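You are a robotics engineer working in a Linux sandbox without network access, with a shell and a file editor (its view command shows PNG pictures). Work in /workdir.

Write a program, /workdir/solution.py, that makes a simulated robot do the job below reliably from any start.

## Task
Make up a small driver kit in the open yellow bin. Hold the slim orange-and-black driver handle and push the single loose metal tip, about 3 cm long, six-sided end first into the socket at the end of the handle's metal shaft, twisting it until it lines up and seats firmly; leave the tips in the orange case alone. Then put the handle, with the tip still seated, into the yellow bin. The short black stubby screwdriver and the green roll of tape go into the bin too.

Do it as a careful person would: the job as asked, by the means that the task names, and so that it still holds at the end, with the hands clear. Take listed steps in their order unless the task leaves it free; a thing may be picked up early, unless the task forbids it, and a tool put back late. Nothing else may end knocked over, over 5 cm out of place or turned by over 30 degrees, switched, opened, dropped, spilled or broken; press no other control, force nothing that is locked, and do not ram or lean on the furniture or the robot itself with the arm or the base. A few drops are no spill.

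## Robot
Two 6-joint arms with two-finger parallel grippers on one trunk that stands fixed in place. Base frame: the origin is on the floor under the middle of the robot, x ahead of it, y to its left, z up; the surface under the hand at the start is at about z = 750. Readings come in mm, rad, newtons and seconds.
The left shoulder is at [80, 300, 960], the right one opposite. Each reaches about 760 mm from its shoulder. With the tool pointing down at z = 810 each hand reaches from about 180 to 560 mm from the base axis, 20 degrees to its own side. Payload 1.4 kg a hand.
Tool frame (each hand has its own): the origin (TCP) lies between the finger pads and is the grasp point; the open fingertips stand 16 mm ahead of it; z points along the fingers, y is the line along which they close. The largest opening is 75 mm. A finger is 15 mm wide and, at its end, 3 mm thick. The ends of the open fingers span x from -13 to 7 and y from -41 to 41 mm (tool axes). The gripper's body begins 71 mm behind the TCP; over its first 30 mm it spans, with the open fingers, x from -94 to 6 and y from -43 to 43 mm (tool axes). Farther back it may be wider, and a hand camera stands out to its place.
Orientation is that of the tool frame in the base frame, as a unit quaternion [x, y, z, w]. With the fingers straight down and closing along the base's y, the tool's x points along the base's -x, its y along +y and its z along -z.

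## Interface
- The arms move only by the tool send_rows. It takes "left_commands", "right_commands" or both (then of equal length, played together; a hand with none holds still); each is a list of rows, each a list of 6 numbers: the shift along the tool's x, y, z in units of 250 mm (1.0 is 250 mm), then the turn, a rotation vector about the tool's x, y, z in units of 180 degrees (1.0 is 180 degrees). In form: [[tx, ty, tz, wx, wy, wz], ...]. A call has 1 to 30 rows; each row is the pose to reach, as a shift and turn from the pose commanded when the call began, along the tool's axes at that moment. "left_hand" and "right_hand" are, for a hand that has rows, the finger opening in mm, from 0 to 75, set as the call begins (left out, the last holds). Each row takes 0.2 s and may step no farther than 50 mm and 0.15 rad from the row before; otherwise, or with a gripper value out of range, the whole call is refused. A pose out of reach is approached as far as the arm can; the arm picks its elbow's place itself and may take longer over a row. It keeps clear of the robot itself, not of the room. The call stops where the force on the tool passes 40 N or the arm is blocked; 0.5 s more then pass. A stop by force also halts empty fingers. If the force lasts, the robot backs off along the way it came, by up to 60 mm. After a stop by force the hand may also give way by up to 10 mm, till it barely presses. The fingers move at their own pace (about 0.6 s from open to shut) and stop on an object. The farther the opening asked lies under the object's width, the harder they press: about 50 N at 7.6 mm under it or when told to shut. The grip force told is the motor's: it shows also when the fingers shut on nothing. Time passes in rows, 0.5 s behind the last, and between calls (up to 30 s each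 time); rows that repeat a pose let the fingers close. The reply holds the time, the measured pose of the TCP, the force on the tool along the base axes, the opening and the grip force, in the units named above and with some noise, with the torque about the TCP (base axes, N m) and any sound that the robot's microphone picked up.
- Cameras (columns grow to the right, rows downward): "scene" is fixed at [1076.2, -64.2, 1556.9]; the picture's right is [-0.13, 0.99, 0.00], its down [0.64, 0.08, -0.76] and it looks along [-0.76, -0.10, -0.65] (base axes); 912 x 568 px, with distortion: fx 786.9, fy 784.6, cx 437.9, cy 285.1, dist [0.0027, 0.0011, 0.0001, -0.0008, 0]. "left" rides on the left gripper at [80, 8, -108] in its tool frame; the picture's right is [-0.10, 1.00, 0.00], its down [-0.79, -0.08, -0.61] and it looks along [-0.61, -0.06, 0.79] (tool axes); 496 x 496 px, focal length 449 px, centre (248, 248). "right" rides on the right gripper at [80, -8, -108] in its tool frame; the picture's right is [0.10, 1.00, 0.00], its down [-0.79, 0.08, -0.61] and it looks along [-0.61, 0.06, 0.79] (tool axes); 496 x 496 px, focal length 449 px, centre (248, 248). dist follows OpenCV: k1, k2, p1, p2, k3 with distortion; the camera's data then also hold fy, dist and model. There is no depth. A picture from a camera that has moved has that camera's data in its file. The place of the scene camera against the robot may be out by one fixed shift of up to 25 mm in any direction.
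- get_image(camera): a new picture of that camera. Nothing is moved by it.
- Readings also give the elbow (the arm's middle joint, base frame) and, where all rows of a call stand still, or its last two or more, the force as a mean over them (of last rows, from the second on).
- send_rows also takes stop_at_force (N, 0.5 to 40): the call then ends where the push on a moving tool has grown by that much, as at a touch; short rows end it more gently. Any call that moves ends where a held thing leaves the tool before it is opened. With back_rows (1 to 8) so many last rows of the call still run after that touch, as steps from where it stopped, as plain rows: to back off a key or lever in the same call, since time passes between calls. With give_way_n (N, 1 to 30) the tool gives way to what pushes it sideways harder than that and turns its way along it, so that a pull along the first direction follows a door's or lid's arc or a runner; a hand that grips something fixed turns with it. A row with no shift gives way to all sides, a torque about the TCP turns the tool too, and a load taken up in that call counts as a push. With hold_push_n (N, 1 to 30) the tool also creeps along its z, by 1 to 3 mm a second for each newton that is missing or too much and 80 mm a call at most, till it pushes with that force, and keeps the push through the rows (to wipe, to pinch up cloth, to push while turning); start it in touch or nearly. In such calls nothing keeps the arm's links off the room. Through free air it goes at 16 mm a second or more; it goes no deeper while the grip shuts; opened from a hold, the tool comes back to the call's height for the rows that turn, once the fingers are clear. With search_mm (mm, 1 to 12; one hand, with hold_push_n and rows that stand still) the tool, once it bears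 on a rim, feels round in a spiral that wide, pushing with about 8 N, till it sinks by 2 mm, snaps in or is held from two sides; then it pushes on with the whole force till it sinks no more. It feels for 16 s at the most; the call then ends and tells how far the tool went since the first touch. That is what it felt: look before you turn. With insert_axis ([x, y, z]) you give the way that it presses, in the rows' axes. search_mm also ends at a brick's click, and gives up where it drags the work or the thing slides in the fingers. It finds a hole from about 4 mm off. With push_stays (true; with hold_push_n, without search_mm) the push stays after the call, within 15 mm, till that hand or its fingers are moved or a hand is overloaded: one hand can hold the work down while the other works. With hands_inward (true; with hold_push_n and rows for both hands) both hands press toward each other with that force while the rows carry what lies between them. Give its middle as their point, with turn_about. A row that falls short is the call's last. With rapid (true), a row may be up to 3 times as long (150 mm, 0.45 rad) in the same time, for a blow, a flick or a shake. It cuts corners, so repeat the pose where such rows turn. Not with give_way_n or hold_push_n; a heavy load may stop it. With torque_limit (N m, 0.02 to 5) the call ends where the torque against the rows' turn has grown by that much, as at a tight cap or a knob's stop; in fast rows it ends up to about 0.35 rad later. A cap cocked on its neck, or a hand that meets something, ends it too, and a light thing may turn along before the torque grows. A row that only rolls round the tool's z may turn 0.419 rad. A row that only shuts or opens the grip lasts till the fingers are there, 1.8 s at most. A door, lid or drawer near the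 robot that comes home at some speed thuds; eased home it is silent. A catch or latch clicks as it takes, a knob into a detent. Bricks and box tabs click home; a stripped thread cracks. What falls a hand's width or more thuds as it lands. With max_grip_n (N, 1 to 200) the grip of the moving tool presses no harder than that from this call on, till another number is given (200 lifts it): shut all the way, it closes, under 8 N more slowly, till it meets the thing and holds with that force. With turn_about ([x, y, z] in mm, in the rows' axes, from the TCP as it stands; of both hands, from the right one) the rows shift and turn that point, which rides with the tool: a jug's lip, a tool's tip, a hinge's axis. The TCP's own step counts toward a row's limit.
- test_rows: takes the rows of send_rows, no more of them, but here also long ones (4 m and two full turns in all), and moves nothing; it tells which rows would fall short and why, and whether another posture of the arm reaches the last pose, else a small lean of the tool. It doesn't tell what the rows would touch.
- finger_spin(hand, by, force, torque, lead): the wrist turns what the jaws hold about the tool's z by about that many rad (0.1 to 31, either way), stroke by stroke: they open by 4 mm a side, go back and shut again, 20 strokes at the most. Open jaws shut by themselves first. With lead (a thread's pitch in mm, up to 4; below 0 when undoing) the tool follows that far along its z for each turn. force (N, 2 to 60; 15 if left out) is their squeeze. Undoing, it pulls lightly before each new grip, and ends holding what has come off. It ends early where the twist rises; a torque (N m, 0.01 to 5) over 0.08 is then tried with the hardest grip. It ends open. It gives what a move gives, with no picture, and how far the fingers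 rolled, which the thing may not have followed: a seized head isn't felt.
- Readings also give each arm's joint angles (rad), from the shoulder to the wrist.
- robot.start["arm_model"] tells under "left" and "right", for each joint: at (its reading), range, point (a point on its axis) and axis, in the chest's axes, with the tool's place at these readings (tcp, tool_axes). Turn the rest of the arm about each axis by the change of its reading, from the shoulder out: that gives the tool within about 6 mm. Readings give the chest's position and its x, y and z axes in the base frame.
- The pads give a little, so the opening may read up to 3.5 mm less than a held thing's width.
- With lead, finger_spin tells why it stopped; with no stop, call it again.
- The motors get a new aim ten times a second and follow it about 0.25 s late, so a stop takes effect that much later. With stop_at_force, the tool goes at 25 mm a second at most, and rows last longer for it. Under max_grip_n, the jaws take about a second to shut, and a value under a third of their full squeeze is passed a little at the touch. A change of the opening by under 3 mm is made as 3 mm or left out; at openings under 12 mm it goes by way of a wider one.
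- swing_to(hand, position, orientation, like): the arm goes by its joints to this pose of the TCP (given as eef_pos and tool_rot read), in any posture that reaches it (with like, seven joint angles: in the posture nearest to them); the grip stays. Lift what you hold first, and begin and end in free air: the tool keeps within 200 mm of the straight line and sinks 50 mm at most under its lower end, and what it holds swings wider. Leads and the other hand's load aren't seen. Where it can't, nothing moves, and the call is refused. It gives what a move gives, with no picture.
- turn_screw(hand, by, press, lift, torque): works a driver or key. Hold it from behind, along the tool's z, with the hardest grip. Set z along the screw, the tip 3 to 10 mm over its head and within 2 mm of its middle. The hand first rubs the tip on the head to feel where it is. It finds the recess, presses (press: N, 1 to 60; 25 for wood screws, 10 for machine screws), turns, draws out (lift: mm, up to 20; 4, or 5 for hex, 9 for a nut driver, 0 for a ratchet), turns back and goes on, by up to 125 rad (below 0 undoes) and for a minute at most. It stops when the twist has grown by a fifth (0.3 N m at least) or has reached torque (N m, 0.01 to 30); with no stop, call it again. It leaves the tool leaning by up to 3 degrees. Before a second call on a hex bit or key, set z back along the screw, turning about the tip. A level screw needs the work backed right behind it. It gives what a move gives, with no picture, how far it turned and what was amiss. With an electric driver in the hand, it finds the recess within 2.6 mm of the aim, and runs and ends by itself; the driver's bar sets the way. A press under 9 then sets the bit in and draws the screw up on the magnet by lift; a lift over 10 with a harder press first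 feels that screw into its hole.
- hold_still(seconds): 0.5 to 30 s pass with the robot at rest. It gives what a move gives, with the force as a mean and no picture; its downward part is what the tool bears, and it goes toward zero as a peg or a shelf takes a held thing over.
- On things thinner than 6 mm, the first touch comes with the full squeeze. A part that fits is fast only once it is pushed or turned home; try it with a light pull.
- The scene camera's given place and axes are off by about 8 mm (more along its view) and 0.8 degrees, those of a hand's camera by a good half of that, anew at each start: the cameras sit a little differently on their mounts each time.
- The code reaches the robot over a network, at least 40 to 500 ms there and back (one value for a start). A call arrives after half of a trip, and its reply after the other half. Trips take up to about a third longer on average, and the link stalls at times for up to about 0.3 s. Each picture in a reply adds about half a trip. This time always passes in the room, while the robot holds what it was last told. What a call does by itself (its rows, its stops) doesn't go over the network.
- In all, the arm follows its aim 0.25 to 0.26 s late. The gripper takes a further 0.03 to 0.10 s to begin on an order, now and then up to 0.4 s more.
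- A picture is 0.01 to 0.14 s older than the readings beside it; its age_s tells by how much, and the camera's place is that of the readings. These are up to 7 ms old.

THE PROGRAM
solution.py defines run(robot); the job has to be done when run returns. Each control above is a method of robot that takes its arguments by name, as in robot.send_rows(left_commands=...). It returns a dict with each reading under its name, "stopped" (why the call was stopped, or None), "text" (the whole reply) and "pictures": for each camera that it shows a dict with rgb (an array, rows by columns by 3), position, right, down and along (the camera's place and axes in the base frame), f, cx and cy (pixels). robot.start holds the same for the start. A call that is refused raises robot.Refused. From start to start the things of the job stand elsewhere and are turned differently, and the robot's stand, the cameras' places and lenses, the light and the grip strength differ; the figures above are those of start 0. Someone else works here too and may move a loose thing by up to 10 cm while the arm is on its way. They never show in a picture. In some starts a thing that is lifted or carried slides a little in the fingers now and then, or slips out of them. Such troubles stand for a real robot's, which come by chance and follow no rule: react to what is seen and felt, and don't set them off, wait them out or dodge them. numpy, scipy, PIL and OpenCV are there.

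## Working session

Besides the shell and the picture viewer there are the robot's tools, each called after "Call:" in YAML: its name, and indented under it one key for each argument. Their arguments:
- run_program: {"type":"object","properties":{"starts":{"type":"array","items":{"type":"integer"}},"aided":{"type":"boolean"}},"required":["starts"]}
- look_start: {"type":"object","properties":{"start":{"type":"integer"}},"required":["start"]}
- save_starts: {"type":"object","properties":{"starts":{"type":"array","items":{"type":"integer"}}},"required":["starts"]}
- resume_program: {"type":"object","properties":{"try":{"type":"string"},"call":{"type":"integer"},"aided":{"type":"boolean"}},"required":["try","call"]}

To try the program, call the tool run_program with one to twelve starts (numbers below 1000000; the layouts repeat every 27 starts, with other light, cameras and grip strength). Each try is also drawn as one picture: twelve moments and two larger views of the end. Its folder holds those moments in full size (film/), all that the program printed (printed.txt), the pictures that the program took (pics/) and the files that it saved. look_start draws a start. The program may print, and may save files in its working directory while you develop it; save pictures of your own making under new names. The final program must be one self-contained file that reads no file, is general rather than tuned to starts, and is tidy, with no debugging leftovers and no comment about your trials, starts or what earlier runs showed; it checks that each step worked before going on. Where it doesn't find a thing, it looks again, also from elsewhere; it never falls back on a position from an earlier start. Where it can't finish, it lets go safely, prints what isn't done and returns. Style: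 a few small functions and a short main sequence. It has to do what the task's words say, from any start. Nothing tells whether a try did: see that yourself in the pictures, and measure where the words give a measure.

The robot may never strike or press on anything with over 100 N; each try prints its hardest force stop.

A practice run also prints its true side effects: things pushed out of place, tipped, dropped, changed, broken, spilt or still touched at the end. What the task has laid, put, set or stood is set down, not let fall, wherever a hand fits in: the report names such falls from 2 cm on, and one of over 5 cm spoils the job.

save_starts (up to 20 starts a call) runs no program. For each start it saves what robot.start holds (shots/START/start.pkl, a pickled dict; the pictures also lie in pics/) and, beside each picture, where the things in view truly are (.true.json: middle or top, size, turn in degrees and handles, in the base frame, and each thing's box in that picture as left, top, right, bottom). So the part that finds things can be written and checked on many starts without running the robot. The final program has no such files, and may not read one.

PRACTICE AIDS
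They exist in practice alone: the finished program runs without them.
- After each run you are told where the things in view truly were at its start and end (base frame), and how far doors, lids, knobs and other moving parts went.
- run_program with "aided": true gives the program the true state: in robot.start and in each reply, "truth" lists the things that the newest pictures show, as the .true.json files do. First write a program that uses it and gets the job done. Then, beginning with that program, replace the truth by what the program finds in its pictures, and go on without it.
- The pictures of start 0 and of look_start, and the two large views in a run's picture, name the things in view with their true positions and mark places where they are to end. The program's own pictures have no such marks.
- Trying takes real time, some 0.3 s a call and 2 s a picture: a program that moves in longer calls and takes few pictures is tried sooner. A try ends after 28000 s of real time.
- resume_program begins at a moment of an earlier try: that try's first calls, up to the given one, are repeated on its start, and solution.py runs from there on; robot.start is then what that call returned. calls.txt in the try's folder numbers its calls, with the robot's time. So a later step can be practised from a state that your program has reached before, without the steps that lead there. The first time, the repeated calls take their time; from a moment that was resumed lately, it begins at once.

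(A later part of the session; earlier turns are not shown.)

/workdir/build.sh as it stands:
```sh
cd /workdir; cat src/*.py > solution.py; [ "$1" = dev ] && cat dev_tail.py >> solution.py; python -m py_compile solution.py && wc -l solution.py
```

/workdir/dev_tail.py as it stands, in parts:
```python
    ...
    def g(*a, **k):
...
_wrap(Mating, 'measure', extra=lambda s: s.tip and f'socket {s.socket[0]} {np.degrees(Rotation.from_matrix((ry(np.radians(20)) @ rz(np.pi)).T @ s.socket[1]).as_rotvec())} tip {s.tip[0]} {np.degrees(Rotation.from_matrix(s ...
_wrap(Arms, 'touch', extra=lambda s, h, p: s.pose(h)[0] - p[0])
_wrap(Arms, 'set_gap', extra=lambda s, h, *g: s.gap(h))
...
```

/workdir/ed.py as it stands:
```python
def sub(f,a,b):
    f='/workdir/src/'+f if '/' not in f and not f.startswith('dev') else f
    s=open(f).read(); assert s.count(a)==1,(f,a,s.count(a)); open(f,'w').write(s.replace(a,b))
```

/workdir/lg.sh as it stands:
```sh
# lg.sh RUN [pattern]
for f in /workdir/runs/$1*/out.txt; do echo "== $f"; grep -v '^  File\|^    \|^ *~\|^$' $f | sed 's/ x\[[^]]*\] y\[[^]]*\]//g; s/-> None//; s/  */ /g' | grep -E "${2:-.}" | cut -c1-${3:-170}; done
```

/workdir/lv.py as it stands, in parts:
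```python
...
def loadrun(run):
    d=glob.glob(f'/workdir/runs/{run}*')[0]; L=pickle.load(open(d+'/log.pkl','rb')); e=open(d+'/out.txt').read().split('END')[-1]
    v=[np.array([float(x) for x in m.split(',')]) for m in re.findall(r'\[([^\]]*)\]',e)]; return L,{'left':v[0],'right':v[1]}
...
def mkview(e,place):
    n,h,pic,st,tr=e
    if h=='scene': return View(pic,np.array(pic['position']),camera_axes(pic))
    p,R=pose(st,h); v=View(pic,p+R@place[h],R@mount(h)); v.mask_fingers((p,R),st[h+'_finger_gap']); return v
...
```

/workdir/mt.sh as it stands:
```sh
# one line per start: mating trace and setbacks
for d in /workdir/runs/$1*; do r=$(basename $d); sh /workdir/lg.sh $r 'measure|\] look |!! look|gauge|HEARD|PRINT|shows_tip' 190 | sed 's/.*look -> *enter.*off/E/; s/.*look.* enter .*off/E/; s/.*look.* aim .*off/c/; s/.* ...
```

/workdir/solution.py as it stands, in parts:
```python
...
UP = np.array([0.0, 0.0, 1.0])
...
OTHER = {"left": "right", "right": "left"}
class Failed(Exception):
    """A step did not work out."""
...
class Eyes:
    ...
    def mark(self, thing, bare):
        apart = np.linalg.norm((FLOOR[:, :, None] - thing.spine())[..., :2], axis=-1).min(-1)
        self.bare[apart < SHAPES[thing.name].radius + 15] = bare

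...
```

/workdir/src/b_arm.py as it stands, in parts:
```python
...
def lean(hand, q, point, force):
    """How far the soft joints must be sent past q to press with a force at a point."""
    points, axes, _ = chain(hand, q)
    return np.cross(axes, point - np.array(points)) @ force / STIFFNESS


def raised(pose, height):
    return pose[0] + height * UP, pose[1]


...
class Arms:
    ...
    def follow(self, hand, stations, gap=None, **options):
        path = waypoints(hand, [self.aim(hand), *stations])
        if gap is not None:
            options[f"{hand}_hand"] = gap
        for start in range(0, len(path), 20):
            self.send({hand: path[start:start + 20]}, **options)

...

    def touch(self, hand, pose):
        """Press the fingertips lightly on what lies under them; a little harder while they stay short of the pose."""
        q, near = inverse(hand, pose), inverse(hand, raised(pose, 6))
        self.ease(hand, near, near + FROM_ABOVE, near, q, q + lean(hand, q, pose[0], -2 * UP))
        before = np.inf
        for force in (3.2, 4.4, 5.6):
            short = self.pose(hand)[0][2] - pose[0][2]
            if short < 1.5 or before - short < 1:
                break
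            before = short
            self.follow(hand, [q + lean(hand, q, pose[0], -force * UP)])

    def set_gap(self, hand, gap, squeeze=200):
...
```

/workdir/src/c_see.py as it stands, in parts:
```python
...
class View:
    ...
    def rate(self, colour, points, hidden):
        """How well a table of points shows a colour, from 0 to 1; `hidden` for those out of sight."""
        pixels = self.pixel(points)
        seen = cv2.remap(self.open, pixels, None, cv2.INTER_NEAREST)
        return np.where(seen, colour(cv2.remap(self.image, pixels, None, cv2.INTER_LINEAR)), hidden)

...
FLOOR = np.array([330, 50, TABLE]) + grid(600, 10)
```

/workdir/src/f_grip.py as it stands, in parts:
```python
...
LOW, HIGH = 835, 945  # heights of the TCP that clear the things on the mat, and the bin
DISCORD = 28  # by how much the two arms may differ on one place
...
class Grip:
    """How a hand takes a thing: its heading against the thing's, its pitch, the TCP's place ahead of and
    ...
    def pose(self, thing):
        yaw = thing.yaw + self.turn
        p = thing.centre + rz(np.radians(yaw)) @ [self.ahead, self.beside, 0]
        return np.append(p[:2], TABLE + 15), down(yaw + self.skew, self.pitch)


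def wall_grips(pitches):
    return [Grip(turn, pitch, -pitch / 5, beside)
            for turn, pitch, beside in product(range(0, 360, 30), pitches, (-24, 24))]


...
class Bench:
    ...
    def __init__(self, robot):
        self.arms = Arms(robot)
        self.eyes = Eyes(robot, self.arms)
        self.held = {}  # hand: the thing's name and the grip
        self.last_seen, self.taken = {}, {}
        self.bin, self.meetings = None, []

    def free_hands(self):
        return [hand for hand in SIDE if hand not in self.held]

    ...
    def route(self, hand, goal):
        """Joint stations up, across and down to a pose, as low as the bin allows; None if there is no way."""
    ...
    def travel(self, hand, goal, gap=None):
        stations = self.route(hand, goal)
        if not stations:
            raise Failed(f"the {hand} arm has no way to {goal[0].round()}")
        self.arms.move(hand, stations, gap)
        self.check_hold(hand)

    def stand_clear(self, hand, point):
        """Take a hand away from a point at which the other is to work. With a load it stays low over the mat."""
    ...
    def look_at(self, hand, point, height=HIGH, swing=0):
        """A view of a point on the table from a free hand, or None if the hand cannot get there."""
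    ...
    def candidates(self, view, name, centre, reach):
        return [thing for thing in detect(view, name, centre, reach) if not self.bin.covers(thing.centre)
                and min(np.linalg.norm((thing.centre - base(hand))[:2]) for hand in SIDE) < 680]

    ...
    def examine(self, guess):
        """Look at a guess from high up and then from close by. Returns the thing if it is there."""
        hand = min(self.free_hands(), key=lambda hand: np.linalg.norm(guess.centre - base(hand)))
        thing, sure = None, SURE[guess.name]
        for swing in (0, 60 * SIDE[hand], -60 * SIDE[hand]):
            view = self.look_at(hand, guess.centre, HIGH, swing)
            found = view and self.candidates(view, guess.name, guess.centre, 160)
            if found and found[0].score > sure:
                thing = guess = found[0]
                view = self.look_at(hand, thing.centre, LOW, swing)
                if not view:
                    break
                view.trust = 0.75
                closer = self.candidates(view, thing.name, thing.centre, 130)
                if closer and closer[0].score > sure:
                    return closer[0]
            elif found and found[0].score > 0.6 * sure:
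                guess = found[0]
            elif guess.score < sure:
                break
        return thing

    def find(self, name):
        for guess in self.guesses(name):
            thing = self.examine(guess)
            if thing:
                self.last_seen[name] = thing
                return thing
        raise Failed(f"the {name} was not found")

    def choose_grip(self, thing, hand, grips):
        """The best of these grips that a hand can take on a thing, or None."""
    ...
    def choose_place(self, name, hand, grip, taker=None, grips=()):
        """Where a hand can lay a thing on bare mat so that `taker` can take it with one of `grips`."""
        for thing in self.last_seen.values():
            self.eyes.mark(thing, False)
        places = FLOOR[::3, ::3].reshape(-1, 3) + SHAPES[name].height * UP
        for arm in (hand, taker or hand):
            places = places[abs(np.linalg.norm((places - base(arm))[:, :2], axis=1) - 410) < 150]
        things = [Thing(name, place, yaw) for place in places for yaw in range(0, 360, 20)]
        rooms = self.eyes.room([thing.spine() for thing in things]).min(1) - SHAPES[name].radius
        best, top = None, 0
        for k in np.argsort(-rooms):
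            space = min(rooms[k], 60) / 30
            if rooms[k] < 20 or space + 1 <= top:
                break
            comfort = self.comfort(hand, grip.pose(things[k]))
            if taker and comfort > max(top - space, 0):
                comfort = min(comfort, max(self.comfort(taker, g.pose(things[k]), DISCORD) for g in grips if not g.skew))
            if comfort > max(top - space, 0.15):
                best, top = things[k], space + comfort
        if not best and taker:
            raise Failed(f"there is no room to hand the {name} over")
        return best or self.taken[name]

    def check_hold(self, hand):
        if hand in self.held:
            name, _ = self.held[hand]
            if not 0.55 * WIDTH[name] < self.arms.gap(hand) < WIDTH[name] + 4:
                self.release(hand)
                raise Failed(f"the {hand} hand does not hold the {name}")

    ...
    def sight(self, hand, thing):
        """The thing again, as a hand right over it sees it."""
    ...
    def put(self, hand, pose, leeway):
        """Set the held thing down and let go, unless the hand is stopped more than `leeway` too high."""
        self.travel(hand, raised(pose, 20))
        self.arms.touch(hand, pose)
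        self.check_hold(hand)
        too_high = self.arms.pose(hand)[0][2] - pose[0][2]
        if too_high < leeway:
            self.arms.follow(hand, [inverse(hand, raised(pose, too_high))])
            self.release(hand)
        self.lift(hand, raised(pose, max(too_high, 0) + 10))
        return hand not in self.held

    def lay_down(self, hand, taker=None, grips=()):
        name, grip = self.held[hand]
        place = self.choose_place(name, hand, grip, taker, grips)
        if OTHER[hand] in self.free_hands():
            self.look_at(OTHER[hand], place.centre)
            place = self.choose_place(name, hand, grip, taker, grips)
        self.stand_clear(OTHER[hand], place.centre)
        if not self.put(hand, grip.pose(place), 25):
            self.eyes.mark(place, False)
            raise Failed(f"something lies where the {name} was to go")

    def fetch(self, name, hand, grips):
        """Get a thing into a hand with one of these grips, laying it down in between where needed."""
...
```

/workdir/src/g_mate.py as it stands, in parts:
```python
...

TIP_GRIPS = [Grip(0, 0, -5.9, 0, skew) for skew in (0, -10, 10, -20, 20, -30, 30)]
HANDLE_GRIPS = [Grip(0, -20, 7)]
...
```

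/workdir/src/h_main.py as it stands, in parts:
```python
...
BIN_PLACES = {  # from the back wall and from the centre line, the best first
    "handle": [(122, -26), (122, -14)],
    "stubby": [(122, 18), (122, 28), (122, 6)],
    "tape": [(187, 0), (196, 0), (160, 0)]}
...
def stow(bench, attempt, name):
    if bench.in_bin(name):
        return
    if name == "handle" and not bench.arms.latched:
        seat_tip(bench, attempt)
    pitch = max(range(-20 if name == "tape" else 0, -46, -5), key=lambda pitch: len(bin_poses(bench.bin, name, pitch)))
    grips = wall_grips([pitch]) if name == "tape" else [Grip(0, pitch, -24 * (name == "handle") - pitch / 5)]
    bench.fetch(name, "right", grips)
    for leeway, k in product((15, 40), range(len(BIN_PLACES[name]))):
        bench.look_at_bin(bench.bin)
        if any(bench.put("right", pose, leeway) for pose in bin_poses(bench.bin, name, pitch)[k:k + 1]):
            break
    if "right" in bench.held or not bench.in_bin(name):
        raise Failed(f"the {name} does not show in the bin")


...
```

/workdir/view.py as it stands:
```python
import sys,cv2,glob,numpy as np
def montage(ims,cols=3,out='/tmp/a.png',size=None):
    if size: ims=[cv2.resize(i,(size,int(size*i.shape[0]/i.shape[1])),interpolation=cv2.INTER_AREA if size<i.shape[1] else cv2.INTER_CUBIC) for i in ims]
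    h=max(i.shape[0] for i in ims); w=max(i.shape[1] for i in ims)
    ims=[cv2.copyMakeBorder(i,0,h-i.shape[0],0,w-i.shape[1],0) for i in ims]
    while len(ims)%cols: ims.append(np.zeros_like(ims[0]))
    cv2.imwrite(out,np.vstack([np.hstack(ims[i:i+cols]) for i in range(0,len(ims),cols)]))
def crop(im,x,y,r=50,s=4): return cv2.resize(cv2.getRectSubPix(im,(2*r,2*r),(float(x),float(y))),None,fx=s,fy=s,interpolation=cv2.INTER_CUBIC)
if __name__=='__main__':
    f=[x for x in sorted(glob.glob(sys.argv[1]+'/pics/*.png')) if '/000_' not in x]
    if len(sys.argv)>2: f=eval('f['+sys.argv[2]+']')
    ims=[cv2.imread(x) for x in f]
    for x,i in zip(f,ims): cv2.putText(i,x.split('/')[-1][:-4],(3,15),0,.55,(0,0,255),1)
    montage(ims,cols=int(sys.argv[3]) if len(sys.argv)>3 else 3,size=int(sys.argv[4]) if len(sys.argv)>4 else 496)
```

View /workdir/runs/065_start103/film.png

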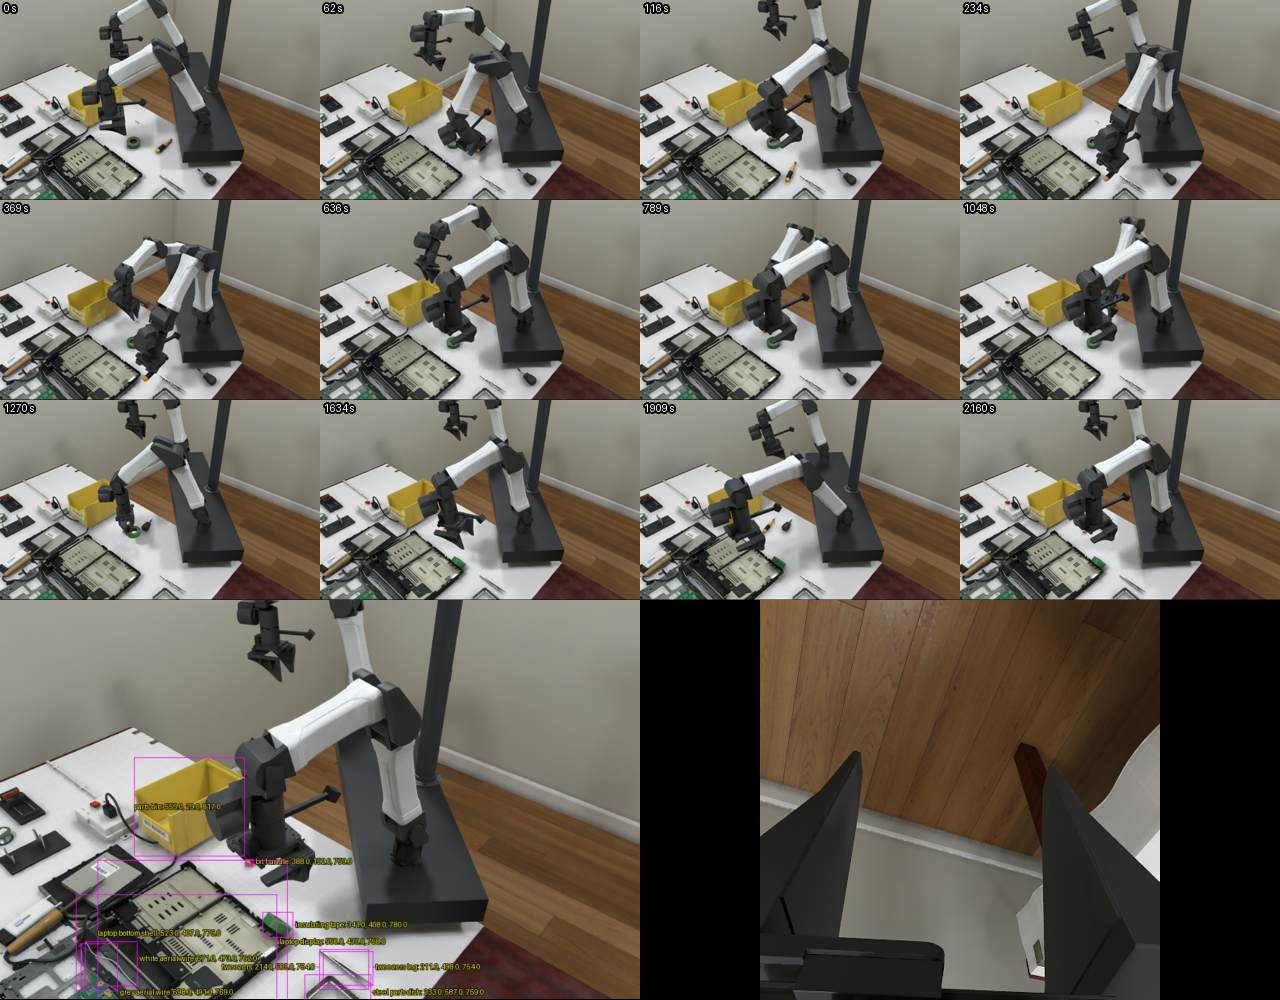

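```bash
cd /workdir; sh lg.sh 065_start103 'tape|PRINT' 150 | grep -v 'candidates tape.*s0\.[0-4].*s0\.[0-4]' | sed -n '16,60p'; python - <<'EOF'
from lv import *
L,place=loadrun('065_start103'); ims=[]
log=open(glob.glob('runs/065_start103*')[0]+'/out.txt').read()
ns=[104,154,263]+[int(n) for n in re.findall(r'\[(\d+)\] !! sight.*stubby',log)][:1]
for e in L:
    if e[0] in ns and e[1]!='geo':
        im=np.ascontiguousarray(e[2]['rgb'][...,::-1]); cv2.putText(im,f'{e[0]}',(3,18),0,.6,(0,0,255),2); ims.append(im)
montage(ims,4,size=400)
EOF
```

```text
[641] PRINT Setback: the stubby does not lie as it did.
[654] PRINT Not done: the stubby is not in the bin.
[654] in_bin tape -> False 
[654] find tape
 [655] candidates tape [330. 50. 750.] 520 -> (tape[336.6 277.6] 0 s0.83, tape[640.2 522.5] 0 s0.48) 
 [659] candidates tape [336.6 277.6 759.5] 160 -> (tape[372.8 266. ] 0 s1.00) 
 [663] candidates tape [372.8 266. 759.5] 130 -> (tape[368.7 270.1] 0 s0.98) 
[666] choose_grip tape[368.7 270.1] 0 s0.98 right list24 -> G(240,-40,8.0,24,0) 
[666] approach right tape[368.7 270.1] 0 s0.98 G(240,-40,8.0,24,0)
 [671] sight right tape[368.7 270.1] 0 s0.98 -> tape[379.2 318.5] 0 s0.53 
[675] choose_grip tape[379.2 318.5] 0 s0.53 left list120 -> G(90,0,0.0,-24,0) 
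[675] approach left tape[379.2 318.5] 0 s0.53 G(90,0,0.0,-24,0)
 [680] sight left tape[379.2 318.5] 0 s0.53 -> tape[367.8 272.9] 0 s0.55 
 [682] sight left tape[367.8 272.9] 0 s0.55 -> tape[371.8 267.3] 0 s0.87 
[682] pick left tape[371.8 267.3] 0 s0.87 G(90,0,0.0,-24,0)
 [687] !! choose_place Failed('there is no room to hand the tape over')
[687] PRINT Setback: there is no room to hand the tape over.
[691] in_bin tape -> False 
 [691] !! choose_place Failed('there is no room to hand the tape over')
[691] PRINT Setback: there is no room to hand the tape over.
 [695] choose_place tape left G(90,0,0.0,-24,0) None () -> tape[300. 530.] 240 s0.00 
 [703] choose_place tape left G(90,0,0.0,-24,0) None () -> tape[330. 470.] 80 s0.00 
 [708] !! lay_down Failed('something lies where the tape was to go')
 [711] choose_place tape left G(90,0,0.0,-24,0) None () -> tape[330. 320.] 80 s0.00 
 [716] choose_place tape left G(90,0,0.0,-24,0) None () -> tape[330. 410.] 140 s0.00 
[730] in_bin tape -> False 
[730] find tape
 [734] candidates tape [313.3 426.6 750. ] 160 -> (tape[339.7 415.2] 0 s1.00) 
 [738] candidates tape [339.7 415.2 759.5] 130 -> (tape[334.8 414.6] 0 s0.99) 
[738] choose_grip tape[334.8 414.6] 0 s0.99 right list24 
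[739] choose_grip tape[334.8 414.6] 0 s0.99 left list120 -> G(120,0,0.0,24,0) 
[739] approach left tape[334.8 414.6] 0 s0.99 G(120,0,0.0,24,0)
 [743] sight left tape[334.8 414.6] 0 s0.99 -> tape[343.8 409. ] 0 s0.85 
 [745] sight left tape[343.8 409. ] 0 s0.85 -> tape[345.7 408. ] 0 s0.87 
[745] pick left tape[345.7 408. ] 0 s0.87 G(120,0,0.0,24,0)
 [751] !! choose_place Failed('there is no room to hand the tape over')
[751] PRINT Setback: there is no room to hand the tape over.
 [755] choose_place tape left G(120,0,0.0,24,0) None () -> tape[330. 350.] 340 s0.00 
 [760] choose_place tape left G(120,0,0.0,24,0) None () -> tape[360. 440.] 180 s0.00 
 [766] !! lay_down Failed('something lies where the tape was to go')
 [769] choose_place tape left G(120,0,0.0,24,0) None () -> tape[390. 320.] 0 s0.00 
 [774] choose_place tape left G(120,0,0.0,24,0) None () -> tape[360. 410.] 340 s0.00 
[788] in_bin tape -> False 
[788] find tape
 [792] candidates tape [333. 405.5 750. ] 160 -> (tape[348. 412.9] 0 s0.64) 
```

View /tmp/a.png

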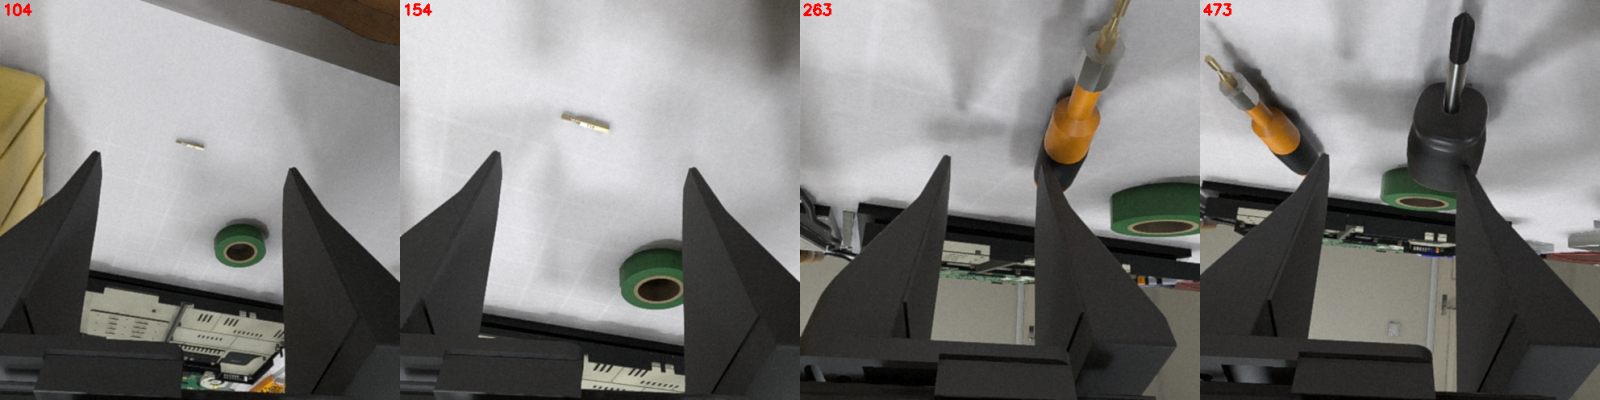

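```bash
cd /workdir; cat > /tmp/e.py <<'EOF'
from ed import sub
sub('f_grip.py','''            if found and found[0].score > sure:
                thing = guess = found[0]
                view = self.look_at(hand, thing.centre, LOW, swing)
                if not view:
                    break
                view.trust = 0.75
                closer = self.candidates(view, thing.name, thing.centre, 130)
                if closer and closer[0].score > sure:
                    return closer[0]
            elif found and found[0].score > 0.6 * sure:
                guess = found[0]
            elif guess.score < sure:
                break
        return thing
''','''            if found and found[0].score > 0.6 * sure:
                guess = found[0]
                thing = guess if guess.score > sure else thing
                view = guess.score > 0.8 * sure and self.look_at(hand, guess.centre, LOW, swing)
                if view:
                    view.trust = 0.75
                    closer = self.candidates(view, guess.name, guess.centre, 130)
                    if closer and closer[0].score > sure:
                        return closer[0]
                elif thing:
                    break
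            elif guess.score < sure:
                break
        return thing
''')
sub('h_main.py','''    grips = wall_grips([pitch]) if name == "tape" else [Grip(0, pitch, -24 * (name == "handle") - pitch / 5)]
    bench.fetch(name, "right", grips)
    for leeway, k in product((15, 40), range(len(BIN_PLACES[name]))):
''','''    held = max(pitch, -28)
    bench.fetch(name, "right", wall_grips([held]) if name == "tape" else [Grip(0, held, -24 * (name == "handle") - held / 5)])
    for leeway, k in product((15 + held - pitch, 45), range(len(BIN_PLACES[name]))):
''')
EOF
PYTHONPATH=$PYTHONPATH:. python /tmp/e.py; sh build.sh dev; sh lg.sh 065_start103 'shows|choose_place|put|find' 100 | sed -n '5,12p'; sh lg.sh 065_start113 'pick right tip|set_gap|PRINT|sight_tip' 120 | head -14; grep END runs/065_start103/out.txt
```

```text
1527 solution.py
 [51] put left [302. 443.5 765. ] 25
[58] find handle
[79] find tip
 [128] !! find Failed('the tip was not found')
[132] find tip
[229] shows_tip -> True 
 [229] choose_place handle left G(0,-20,7,0,0) right (G(0,-40,-16.0,0,0)) -> handle[390. 140.] 240 s
 [236] choose_place handle left G(0,-20,7,0,0) right (G(0,-40,-16.0,0,0)) -> handle[390. 140.] 240 s
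== /workdir/runs/065_start113/out.txt
 [30] set_gap left 0 200 17.4
[53] pick right tip[428.2 -60.4] 94 s0.81 G(0,0,-5.9,0,10)
 [56] sight_tip right tip[428.2 -60.4] 94 s0.81 2.00 -> tip[426.7 -58.7] 94 s0.81 
 [58] sight_tip right tip[426.7 -58.7] 94 s0.81 2.00 -> tip[427.5 -59.4] 94 s0.81 
 [59] set_gap right 0 3.0
 [60] set_gap right 22 21.8
 [63] sight_tip right tip[427.5 -59.4] 104 s0.81 1.70 -> tip[430.4 -59.3] 104 s0.81 
 [65] sight_tip right tip[430.4 -59.3] 104 s0.81 2.20 -> tip[429.3 -57.6] 104 s0.81 
 [66] set_gap right 0 200 1.9
 [67] set_gap right 16 15.9
[67] PRINT Setback: the right hand does not hold the tip.
[86] pick right tip[429.1 -56.1] 94 s0.83 G(0,0,-5.9,0,10)
 [89] sight_tip right tip[429.1 -56.1] 94 s0.83 2.00 -> tip[427.6 -54.6] 94 s0.83 
[1428] END {'left': array([  74.3,    8.9, -102.2]), 'right': array([  80.3,   -5.5, -106.6])} 422
```

```bash
cd /workdir; sed -i 's/Grip(0, 0, -5.9, 0, skew)/Grip(0, 0, -5.6, 0, skew)/' src/g_mate.py; sh build.sh dev; echo "ATTEMPTS = 3" >> solution.py
```

```text
1527 solution.py
```

Call:
run_program:
  starts: [130,114]

```text
start 130: the program ran to its end; ended at 977 s after 531 calls; force stops 0; side effects: bit on the floor; picture: runs/066_start130/film.png
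truly, at the start (base frame, mm): bit handle middle [226.0, 297.0, 759.0], turned -45.0 degrees; parts bin middle [555.0, 21.0, 816.0], turned 136.0 degrees; insulating tape middle [366.0, 272.0, 759.0], turned 56.0 degrees; stubby screwdriver middle [73.0, 477.0, 766.0], turned -57.0 degrees; laptop bottom shell middle [529.0, 434.0, 775.0], turned 135.0 degrees; laptop display middle [550.0, 435.0, 758.0], turned 135.0 degrees; tweezers middle [214.0, 505.0, 754.0], turned 135.0 degrees; tweezers leg middle [211.0, 498.0, 754.0], turned to -0.0 degrees (shut 0.0, open 6.0); soldering iron cord middle [713.0, 251.0, 778.0]; white aerial wire middle [670.0, 473.0, 762.0]; display hinge rail middle [711.0, 336.0, 754.0], turned -138.0 degrees; disc drive tray middle [733.0, 233.0, 764.0], slid to 0.0 (shut 0.0, open 95.0); grey aerial wire middle [698.0, 491.0, 769.0]; disc drive middle [743.0, 238.0, 765.0], turned 142.0 degrees; palm rest middle [752.0, 241.0, 756.0], turned 135.0 degrees; copper braid coil middle [761.0, 361.0, 752.0], turned 135.0 degrees
truly, at the end (base frame, mm): bit handle middle [394.0, 179.0, 759.0], turned -65.0 degrees; parts bin middle [557.0, 22.0, 813.0], turned 135.0 degrees; insulating tape middle [619.0, 43.0, 763.0], turned -85.0 degrees; tweezers middle [214.0, 505.0, 754.0], turned 135.0 degrees; tweezers leg middle [211.0, 498.0, 754.0], turned to -0.0 degrees (shut 0.0, open 6.0); laptop bottom shell middle [529.0, 434.0, 775.0], turned 135.0 degrees; laptop display middle [550.0, 435.0, 758.0], turned 135.0 degrees; white aerial wire middle [670.0, 473.0, 762.0]; grey aerial wire middle [698.0, 491.0, 769.0]
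truly, parts that move: tweezers leg turns from 0 (shut) to 6 (open) degrees: -0 at the start, -0 to -0 on the way, -0 at the end; disc drive tray slides from 0 (shut) to 95 (open) mm: 0 at the start, 0 to 0 on the way, 0 at the end; bench socket switch turns from -14 (shut) to 14 (open) degrees: -14 at the start, -14 to -14 on the way, -14 at the end; disc drive eject button slides from 0 (shut) to 2 (open) mm: -0 at the start, -0 to -0 on the way, -0 at the end; bit case lid turns from 0 (shut) to 180 (open) degrees: 180 at the start, 180 to 180 on the way, 180 at the end; fan rotor turns from 0 (shut) to 360 (open) degrees: 0 at the start, 0 to 0 on the way, 0 at the end
Setback: the left arm has no way to [  57. -103.  785.].
Setback: the tip was not found.
Setback: the tip was not found.
Not done: the handle is not in the bin.
Not done: the tip is not seated in the handle.

start 114: the program ran to its end; ended at 490 s after 334 calls; force stops 1, the hardest at 40 N; side effects: none; picture: runs/066_start114/film.png
truly, at the start (base frame, mm): bit handle middle [420.0, 100.0, 759.0], turned -90.0 degrees; parts bin middle [457.0, -328.0, 816.0], turned 91.0 degrees; insulating tape middle [376.0, -34.0, 759.0], turned -82.0 degrees; stubby screwdriver middle [320.0, 210.0, 766.0], turned 53.0 degrees; tweezers leg middle [552.0, 253.0, 754.0], turned to -0.0 degrees (shut 0.0, open 6.0); tweezers middle [558.0, 256.0, 754.0], turned 90.0 degrees; steel parts dish middle [630.0, 300.0, 759.0], turned 86.0 degrees; small plastic cup middle [600.0, 480.0, 772.0], turned 90.0 degrees; foam swab middle [618.0, 534.0, 753.0], turned 1.0 degrees; disc drive eject button middle [679.0, -328.0, 765.0], slid to -0.0 (shut 0.0, open 2.0); modem card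 middle [778.0, 265.0, 754.0], turned 78.0 degrees; laptop speaker middle [783.0, 224.0, 756.0], turned 105.0 degrees; multimeter middle [662.0, 600.0, 770.0], turned 90.0 degrees; multimeter dial middle [669.0, 600.0, 783.0], turned to 0.0 degrees (shut 0.0, open 120.0); soldering iron cord middle [731.0, -277.0, 778.0]; bit case lid middle [815.0, 247.0, 753.0], turned to 180.0 degrees (shut 0.0, open 180.0)
truly, at the end (base frame, mm): bit handle middle [442.0, -346.0, 763.0], turned -88.0 degrees; parts bin middle [460.0, -323.0, 812.0], turned 92.0 degrees; insulating tape middle [536.0, -331.0, 763.0], turned -54.0 degrees; stubby screwdriver middle [440.0, -289.0, 770.0], turned 178.0 degrees; soldering iron plug middle [615.0, -470.0, 807.0], turned 90.0 degrees; small plastic cup middle [600.0, 480.0, 772.0], turned 90.0 degrees; bench socket switch middle [615.0, -549.0, 789.0], turned to -14.0 degrees (shut -14.0, open 14.0); tweezers leg middle [552.0, 253.0, 754.0], turned to -0.0 degrees (shut 0.0, open 6.0); foam swab middle [618.0, 534.0, 753.0], turned 1.0 degrees; tweezers middle [558.0, 256.0, 754.0], turned 90.0 degrees; steel parts dish middle [630.0, 300.0, 759.0], turned 86.0 degrees; multimeter dial middle [669.0, 600.0, 783.0], turned to 0.0 degrees (shut 0.0, open 120.0); disc drive eject button middle [679.0, -328.0, 765.0], slid to -0.0 (shut 0.0, open 2.0); multimeter middle [662.0, 600.0, 770.0], turned 90.0 degrees
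truly, parts that move: tweezers leg turns from 0 (shut) to 6 (open) degrees: -0 at the start, -0 to -0 on the way, -0 at the end; disc drive eject button slides from 0 (shut) to 2 (open) mm: -0 at the start, -0 to -0 on the way, -0 at the end; multimeter dial turns from 0 (shut) to 120 (open) degrees: 0 at the start, 0 to 0 on the way, 0 at the end; bit case lid turns from 0 (shut) to 180 (open) degrees: 180 at the start, 180 to 180 on the way, 180 at the end; disc drive tray slides from 0 (shut) to 95 (open) mm: 0 at the start, 0 to 0 on the way, 0 at the end; bench socket switch turns from -14 (shut) to 14 (open) degrees: -14 at the start, -14 to -14 on the way, -14 at the end
Setback: a move was cut short: stopped in row 1 (right hand): the force on the tool passed its limit at 40 N (the readings are from after the stop); the commanded pose is now the measured one.
Setback: the stubby does not lie as it did.
```

```bash
cd /workdir; sh mt.sh 066 400; sh lg.sh 066_start130 'find|candidates|approach|sight|PRINT|choose|put|pick|set_gap|measure|HEARD' 130 | sed -n '20,62p'; sh lg.sh 066_start114 . 130 | grep -B14 -A8 'passed its limit' | head -34
```

```text
066_start114 [67] STOP stopped in row 1 (right hand): the force on the tool passed its limit at 40 N (the readings are from after the stop); the commanded pose is now the measured one [] [67] !! set_gap Failed('a move was cut short: stopped in row 1 (right hand): the force on the tool passed its limit at 40 N (the readings are from after the stop); the commanded pose is now !! a move was cut short

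066_start130 !! the left arm has no way to [57. -103. 785.]. M- thud, thud !! the tip was not found. !! the tip was not found. !! Not done: the handle is not in the bin. !! Not done: the tip is not seated in the handle. 

 [53] candidates tip [330. 50. 750.] 520 -> () 
 [58] candidates tip [330. 50. 750.] 520 -> (tip[370.5 135.5] 314 s0.14, tip[372.5 -76.4] 313 s0.14) 
 [62] candidates tip [330. 50. 750.] 520 -> (tip[365.4 146.1] 131 s0.72, tip[163.5 87.1] 268 s0.08) 
 [69] candidates tip [365.4 146.1 752. ] 160 -> (tip[355.4 150.5] 133 s0.64, tip[343.7 304.7] 244 s0.11) 
 [76] candidates tip [355.4 150.5 752. ] 130 -> (tip[347.5 144. ] 133 s0.80) 
[77] choose_grip tip[347.5 144. ] 133 s0.80 right list7 -> G(0,0,-5.6,0,0) 
[77] approach right tip[347.5 144. ] 133 s0.80 G(0,0,-5.6,0,0)
 [82] sight right tip[347.5 144. ] 133 s0.80 -> tip[350.9 134.2] 135 s0.84 
 [84] sight right tip[350.9 134.2] 135 s0.84 -> tip[349.8 134.2] 135 s0.91 
[84] pick right tip[349.8 134.2] 135 s0.91 G(0,0,-5.6,0,0)
 [87] sight_tip right tip[349.8 134.2] 135 s0.91 5.90 -> tip[347.4 135.2] 135 s0.91 
 [89] sight_tip right tip[347.4 135.2] 135 s0.91 6.80 -> tip[347. 134.8] 135 s0.91 
 [91] sight_tip right tip[347. 134.8] 135 s0.91 7.10 -> tip[347.1 134.9] 135 s0.91 
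 [92] set_gap right 0 200 3.0
 [93] choose_place handle left G(0,20,-4.0,0,0) left (G(0,-20,7,0,0)) -> handle[390. 170.] 220 s0.00 
 [107] put left [393.1 172.6 765. ] 25
 [112] set_gap left 30 29.6
[113] find handle
 [117] candidates handle [394.1 172.2 750. ] 160 -> (handle[406.6 164.5] 218 s0.96, handle[440.6 191.7] 36 s0.20) 
 [121] candidates handle [406.6 164.5 759. ] 130 -> (handle[409.6 167.1] 219 s0.94) 
[122] choose_grip handle[409.6 167.1] 219 s0.94 left (G(0,-20,7,0,0)) -> G(0,-20,7,0,0) 
[122] approach left handle[409.6 167.1] 219 s0.94 G(0,-20,7,0,0)
 [126] sight left handle[409.6 167.1] 219 s0.94 -> handle[401.2 172.6] 222 s0.83 
 [128] sight left handle[401.2 172.6] 222 s0.83 -> handle[400.2 170.7] 220 s0.87 
[128] pick left handle[400.2 170.7] 220 s0.87 G(0,-20,7,0,0)
 [132] set_gap left 0 200 17.8
[134] measure -> False None
 [134] choose_place tip right G(0,0,-5.6,0,0) right list7 -> tip[ 510. -430.] 240 s0.00 
 [134] put right [ 512.8 -425.2 765. ] 25
 [139] HEARD thud, thud
 [139] set_gap right 16 15.9
[140] find tip
 [144] candidates tip [ 512.2 -425.1 750. ] 160 -> (tip[ 577.2 -508.1] 208 s0.08, tip[ 610. -473.] 305 s0.07) 
 [148] candidates tip [ 512.2 -425.1 750. ] 160 -> (tip[ 657.6 -363.6] 57 s0.17, tip[ 467.9 -531.2] 208 s0.10) 
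 [153] candidates tip [ 512.2 -425.1 750. ] 160 -> (tip[ 654.1 -350.6] 146 s0.11, tip[ 615.3 -314.5] 317 s0.10) 
 [154] candidates tip [330. 50. 750.] 520 -> () 
 [161] candidates tip [330. 50. 750.] 520 -> (tip[371.4 -75.5] 313 s0.14, tip[248.5 88.5] 311 s0.14) 
 [165] candidates tip [330. 50. 750.] 520 -> (tip[163.5 86.1] 276 s0.08, tip[347.5 -97.5] 90 s0.06) 
 [169] candidates tip [330. 50. 750.] 520 -> (tip[ 384.3 -116.2] 296 s0.10, tip[ 507. -247.6] 295 s0.10) 
 [173] candidates tip [330. 50. 750.] 520 -> (tip[545.3 -98.6] 321 s0.11, tip[ 228. -110.5] 269 s0.06) 
 [177] candidates tip [330. 50. 750.] 520 -> (tip[ 647.3 -457.1] 148 s0.16, tip[ 546.9 -358.4] 318 s0.10) 
 [181] candidates tip [330. 50. 750.] 520 -> (tip[ 252.7 -468.2] 124 s0.16, tip[ 577.9 -440.4] 54 s0.15) 
 [185] candidates tip [330. 50. 750.] 520 -> () 
 [32] candidates tip [330. 50. 750.] 520 -> () 
 [39] candidates tip [330. 50. 750.] 520 -> (tip[368.7 -41.3] 333 s0.26, tip[539.1 429.1] 234 s0.26) 
 [43] candidates tip [330. 50. 750.] 520 -> (tip[364.7 -1.5] 77 s0.11, tip[331.6 -44. ] 303 s0.07) 
 [47] candidates tip [330. 50. 750.] 520 -> (tip[ 377.4 -107.1] 90 s0.60, tip[ 707.4 -134.7] 278 s0.18) 
 [51] candidates tip [ 377.4 -107.1 752. ] 160 -> (tip[ 372.8 -103.6] 89 s0.82, tip[369.2 -29.9] 328 s0.28) 
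 [55] candidates tip [ 372.8 -103.6 752. ] 130 -> (tip[ 373.8 -109.2] 90 s0.90, tip[376.2 -38.2] 5 s0.39) 
[56] choose_grip tip[ 373.8 -109.2] 90 s0.90 right list7 -> G(0,0,-5.6,0,10) 
[56] approach right tip[ 373.8 -109.2] 90 s0.90 G(0,0,-5.6,0,10)
 [61] sight right tip[ 373.8 -109.2] 90 s0.90 -> tip[ 377.2 -111.1] 90 s0.96 
[61] pick right tip[ 377.2 -111.1] 90 s0.96 G(0,0,-5.6,0,10)
 [63] touch right [ 377.2 -111.1 765. ] [ 0.1 -1.3 3. ]
 [64] sight_tip right tip[ 377.2 -111.1] 90 s0.96 3.00 -> tip[ 376.6 -111.5] 90 s0.96 
 [65] touch right [ 376.6 -111.5 768. ] [-0.2 0.9 0.1]
 [66] sight_tip right tip[ 376.6 -111.5] 90 s0.96 3.10 -> tip[ 377. -111.5] 90 s0.96 
 [67] STOP stopped in row 1 (right hand): the force on the tool passed its limit at 40 N (the readings are from after the stop); t
 [67] !! set_gap Failed('a move was cut short: stopped in row 1 (right hand): the force on the tool passed its limit at 40 N (the 
[67] PRINT Setback: a move was cut short: stopped in row 1 (right hand): the force on the tool passed its limit at 40 N (the readi
[71] in_bin handle -> False 
[71] find tip
 [76] candidates tip [ 373.8 -109.2 752. ] 160 -> (tip[ 366.2 -103.6] 98 s0.88) 
 [80] candidates tip [ 366.2 -103.6 752. ] 130 -> (tip[ 367.8 -108.3] 98 s0.92, tip[369.6 -37.1] 344 s0.34) 
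[81] choose_grip tip[ 367.8 -108.3] 98 s0.92 right list7 -> G(0,0,-5.6,0,0) 
[81] approach right tip[ 367.8 -108.3] 98 s0.92 G(0,0,-5.6,0,0)
 [86] sight right tip[ 367.8 -108.3] 98 s0.92 -> tip[ 371.4 -110.4] 100 s0.96 
[86] pick right tip[ 371.4 -110.4] 100 s0.96 G(0,0,-5.6,0,0)
```

```bash
cd /workdir; sh lg.sh 066_start130 'touch' 100 | sed -n '2,14p'; grep -h -A2 'put ' runs/06[1-6]*/out.txt | grep touch | sed 's/.*None//' | awk '{gsub(/[\[\]]/,""); printf "%s ", $3} END {print ""}' | fold -w 200; python - <<'EOF'
from lv import *
ims=[]
for run in ('066_start130','066_start114','061_start112'):
    L,place=loadrun(run); e=[e for e in L if e[1]=='scene'][0]; v=mkview(e,place)
    bare=v.rate(mat,FLOOR,0); im=np.dstack([(bare*255).astype(np.uint8)]*3); im=cv2.resize(im,None,fx=3,fy=3,interpolation=0)
    for p in ((510,-430),(57,-103),(60,300),(60,-300)): cv2.circle(im,(int((p[1]+550)*.3),int((p[0]+270)*.3)),4,(0,0,255),-1)
    ims.append(im)
    if run[-1]=='0': ims+=[np.ascontiguousarray(e[2]['rgb'][...,::-1]) for e in L if e[0]==144]
montage(ims,4,size=363)
EOF
```

```text
 [36] touch left [220.3 301.4 765. ] [ 2.3 1.4 -2.3]
 [37] touch left [220.8 301.7 762.7] [-1.7 -1.8 -0.1]
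 [86] touch right [353.8 130.2 765. ] [1.3 0.8 5.9]
 [88] touch right [351.4 131.2 770.9] [ 1.1 -0.9 0.9]
 [90] touch right [350.9 130.8 771.8] [-0.6 -0.5 0.3]
 [110] touch left [393.1 172.6 765. ] [ 1.3 0.1 -1. ]
 [130] touch left [394.8 166.2 765. ] [ 1.1 -1. 4.4]
 [131] touch left [390.9 163.1 769.4] [-0.3 0.9 0.8]
 [137] touch right [ 512.8 -425.2 765. ] [-1.5 0.8 -3.1]
 [208] touch left [383.4 167.6 765. ] [ 2.5 -1.2 5.2]
 [236] touch left [389.1 168.1 765. ] [-1.3 0. 4.9]
 [237] touch left [383.7 166.6 769.9] [0.4 0.5 0.3]
 [307] touch left [383.4 167.6 765. ] [0.4 0.1 4.9]
1.3 2.9 1.4 3.4 5.2 4. 4.2 7.4 0.8 4.5 25.3 25.4 25. -0.1 -0.2 6.5 3.9 0.9 4.5 5.5 0.1 4. 1.8 4.8 5.9 7.3 5.8 4.9 3.3 5.2 1.4 11.5 6.5 7.8 6.2 7.4 14.9 4.5 0.4 29.9 7.9 26.7 12.1 -1.4 4.4 2.3 3.7 4.4 
3.9 4.6 2.2 2.4 4.9 4.4 -1. -3.1 5.2 4.9 2.2 17.5 7.6 22.4 
```

View /tmp/a.png

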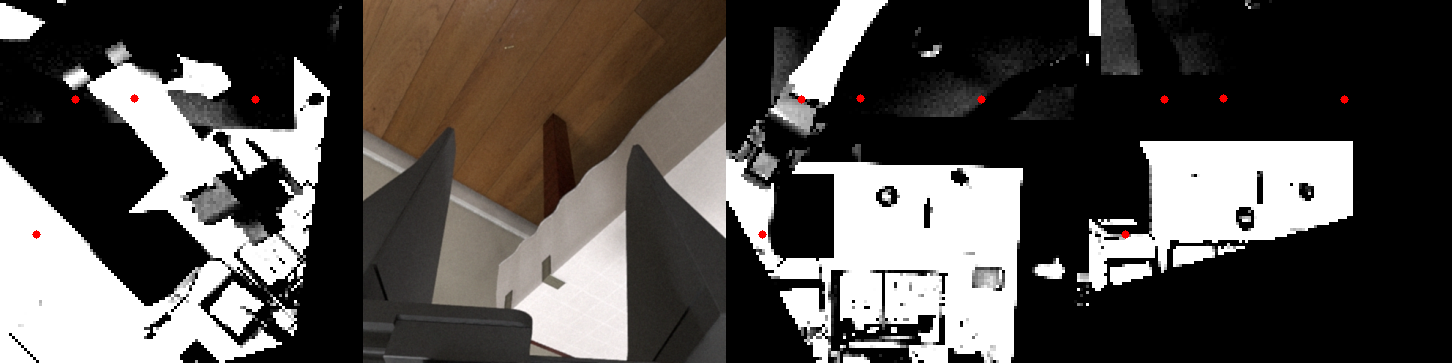

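```bash
cd /workdir; cat > /tmp/e.py <<'EOF'
from ed import sub
sub('b_arm.py','''    def touch(self, hand, pose):
        """Press the fingertips lightly on what lies under them; a little harder while they stay short of the pose."""
''','''    def touch(self, hand, pose, enough=1.5):
        """Press lightly down at a pose, and a little harder while the hand sinks and is more than `enough` too high.
        Returns whether something stopped it."""
''')
sub('b_arm.py','''        for force in (3.2, 4.4, 5.6):
            short = self.pose(hand)[0][2] - pose[0][2]
            if short < 1.5 or before - short < 1:
                break
            before = short
            self.follow(hand, [q + lean(hand, q, pose[0], -force * UP)])
''','''        for force in (3.2, 4.4, 5.6, 6.8):
            short = self.pose(hand)[0][2] - pose[0][2]
            if short < enough or before - short < 1:
                return short >= enough
            before = short
            self.follow(hand, [q + lean(hand, q, pose[0], -force * UP)])
''')
sub('f_grip.py','''        """Set the held thing down and let go, unless the hand is stopped more than `leeway` too high."""
        self.travel(hand, raised(pose, 20))
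        self.arms.touch(hand, pose)
        self.check_hold(hand)
        too_high = self.arms.pose(hand)[0][2] - pose[0][2]
        if too_high < leeway:
''','''        """Set the held thing down and let go, if it comes to rest and does so less than `leeway` too high."""
        self.travel(hand, raised(pose, 20))
        rests = self.arms.touch(hand, pose, -9)
        self.check_hold(hand)
        too_high = self.arms.pose(hand)[0][2] - pose[0][2]
        if (rests or too_high > 0) and too_high < leeway:
''')
sub('f_grip.py','''        place = self.choose_place(name, hand, grip, taker, grips)
        if OTHER[hand] in self.free_hands():
            self.look_at(OTHER[hand], place.centre)
            place = self.choose_place(name, hand, grip, taker, grips)
        self.stand_clear(OTHER[hand], place.centre)
        if not self.put(hand, grip.pose(place), 25):
            self.eyes.mark(place, False)
            raise Failed(f"something lies where the {name} was to go")
''','''        for leeway in (14, 14, 25, 40):
            place = self.choose_place(name, hand, grip, taker, grips)
            if OTHER[hand] in self.free_hands():
                self.look_at(OTHER[hand], place.centre)
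                place = self.choose_place(name, hand, grip, taker, grips)
            self.stand_clear(OTHER[hand], place.centre)
            if self.route(hand, raised(grip.pose(place), -8)) and self.put(hand, grip.pose(place), leeway):
                return
            self.bad_places.append(place)
        raise Failed(f"the {name} could not be laid down")
''')
sub('f_grip.py',"self.bin, self.meetings = None, []","self.bin, self.meetings, self.bad_places = None, [], []")
sub('f_grip.py','''        """Where a hand can lay a thing on bare mat so that `taker` can take it with one of `grips`."""
        for thing in self.last_seen.values():
''','''        """Where a hand can lay a thing on bare mat, not far from where it lay, for `taker` to take with one of `grips`."""
        for thing in [*self.last_seen.values(), *self.bad_places]:
''')
sub('f_grip.py','''        best, top = None, 0
        for k in np.argsort(-rooms):
            space = min(rooms[k], 60) / 30
            if rooms[k] < 20 or space + 1 <= top:
                break
            comfort = self.comfort(hand, grip.pose(things[k]))
            if taker and comfort > max(top - space, 0):
                comfort = min(comfort, max(self.comfort(taker, g.pose(things[k]), DISCORD) for g in grips if not g.skew))
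            if comfort > max(top - space, 0.15):
                best, top = things[k], space + comfort
''','''        rated = [(min(room, 60) / 30 - np.linalg.norm(thing.centre - self.taken[name].centre) / 300, thing)
                 for room, thing in zip(rooms, things) if room > 20]
        best, top = None, -np.inf
        for space, thing in sorted(rated, key=lambda pair: -pair[0]):
            comfort = space + 1 > top and self.comfort(hand, grip.pose(thing))
            if taker and comfort > max(top - space, 0):
                comfort = min(comfort, max(self.comfort(taker, g.pose(thing), DISCORD) for g in grips if not g.skew))
            if comfort > max(top - space, 0.15):
                best, top = thing, space + comfort
''')
d=open('dev_tail.py').read().replace("extra=lambda s, h, p: s.pose(h)[0] - p[0]","extra=lambda s, h, p, *e: s.pose(h)[0] - p[0]"); open('dev_tail.py','w').write(d)
EOF
PYTHONPATH=$PYTHONPATH:. python /tmp/e.py; sh build.sh dev; echo "ATTEMPTS = 3" >> solution.py; sh lg.sh 066_start130 'put right|touch right|in_bin' 100 | tail -12
```

```text
1529 solution.py
[318] in_bin stubby -> False 
 [388] touch right [362.2 110.9 765. ] [ 0.8 2.3 10.7]
 [389] touch right [356.3 99. 775.7] [-2.5 -0.5 0.6]
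[394] put right [579.9 75. 768. ] 32
 [398] touch right [579.9 75. 768. ] [ 3.8 3.9 17.5]
[404] in_bin stubby -> True 
[404] in_bin tape -> False 
 [506] touch right [372.8 107.1 765. ] [0.8 1.5 8.1]
 [507] touch right [364.7 113.5 773.1] [-0.8 -0.7 0.8]
[513] put right [595.4 64.7 768. ] 32
 [517] touch right [595.4 64.7 768. ] [ 8.9 5.1 22.4]
[523] in_bin tape -> True 
```

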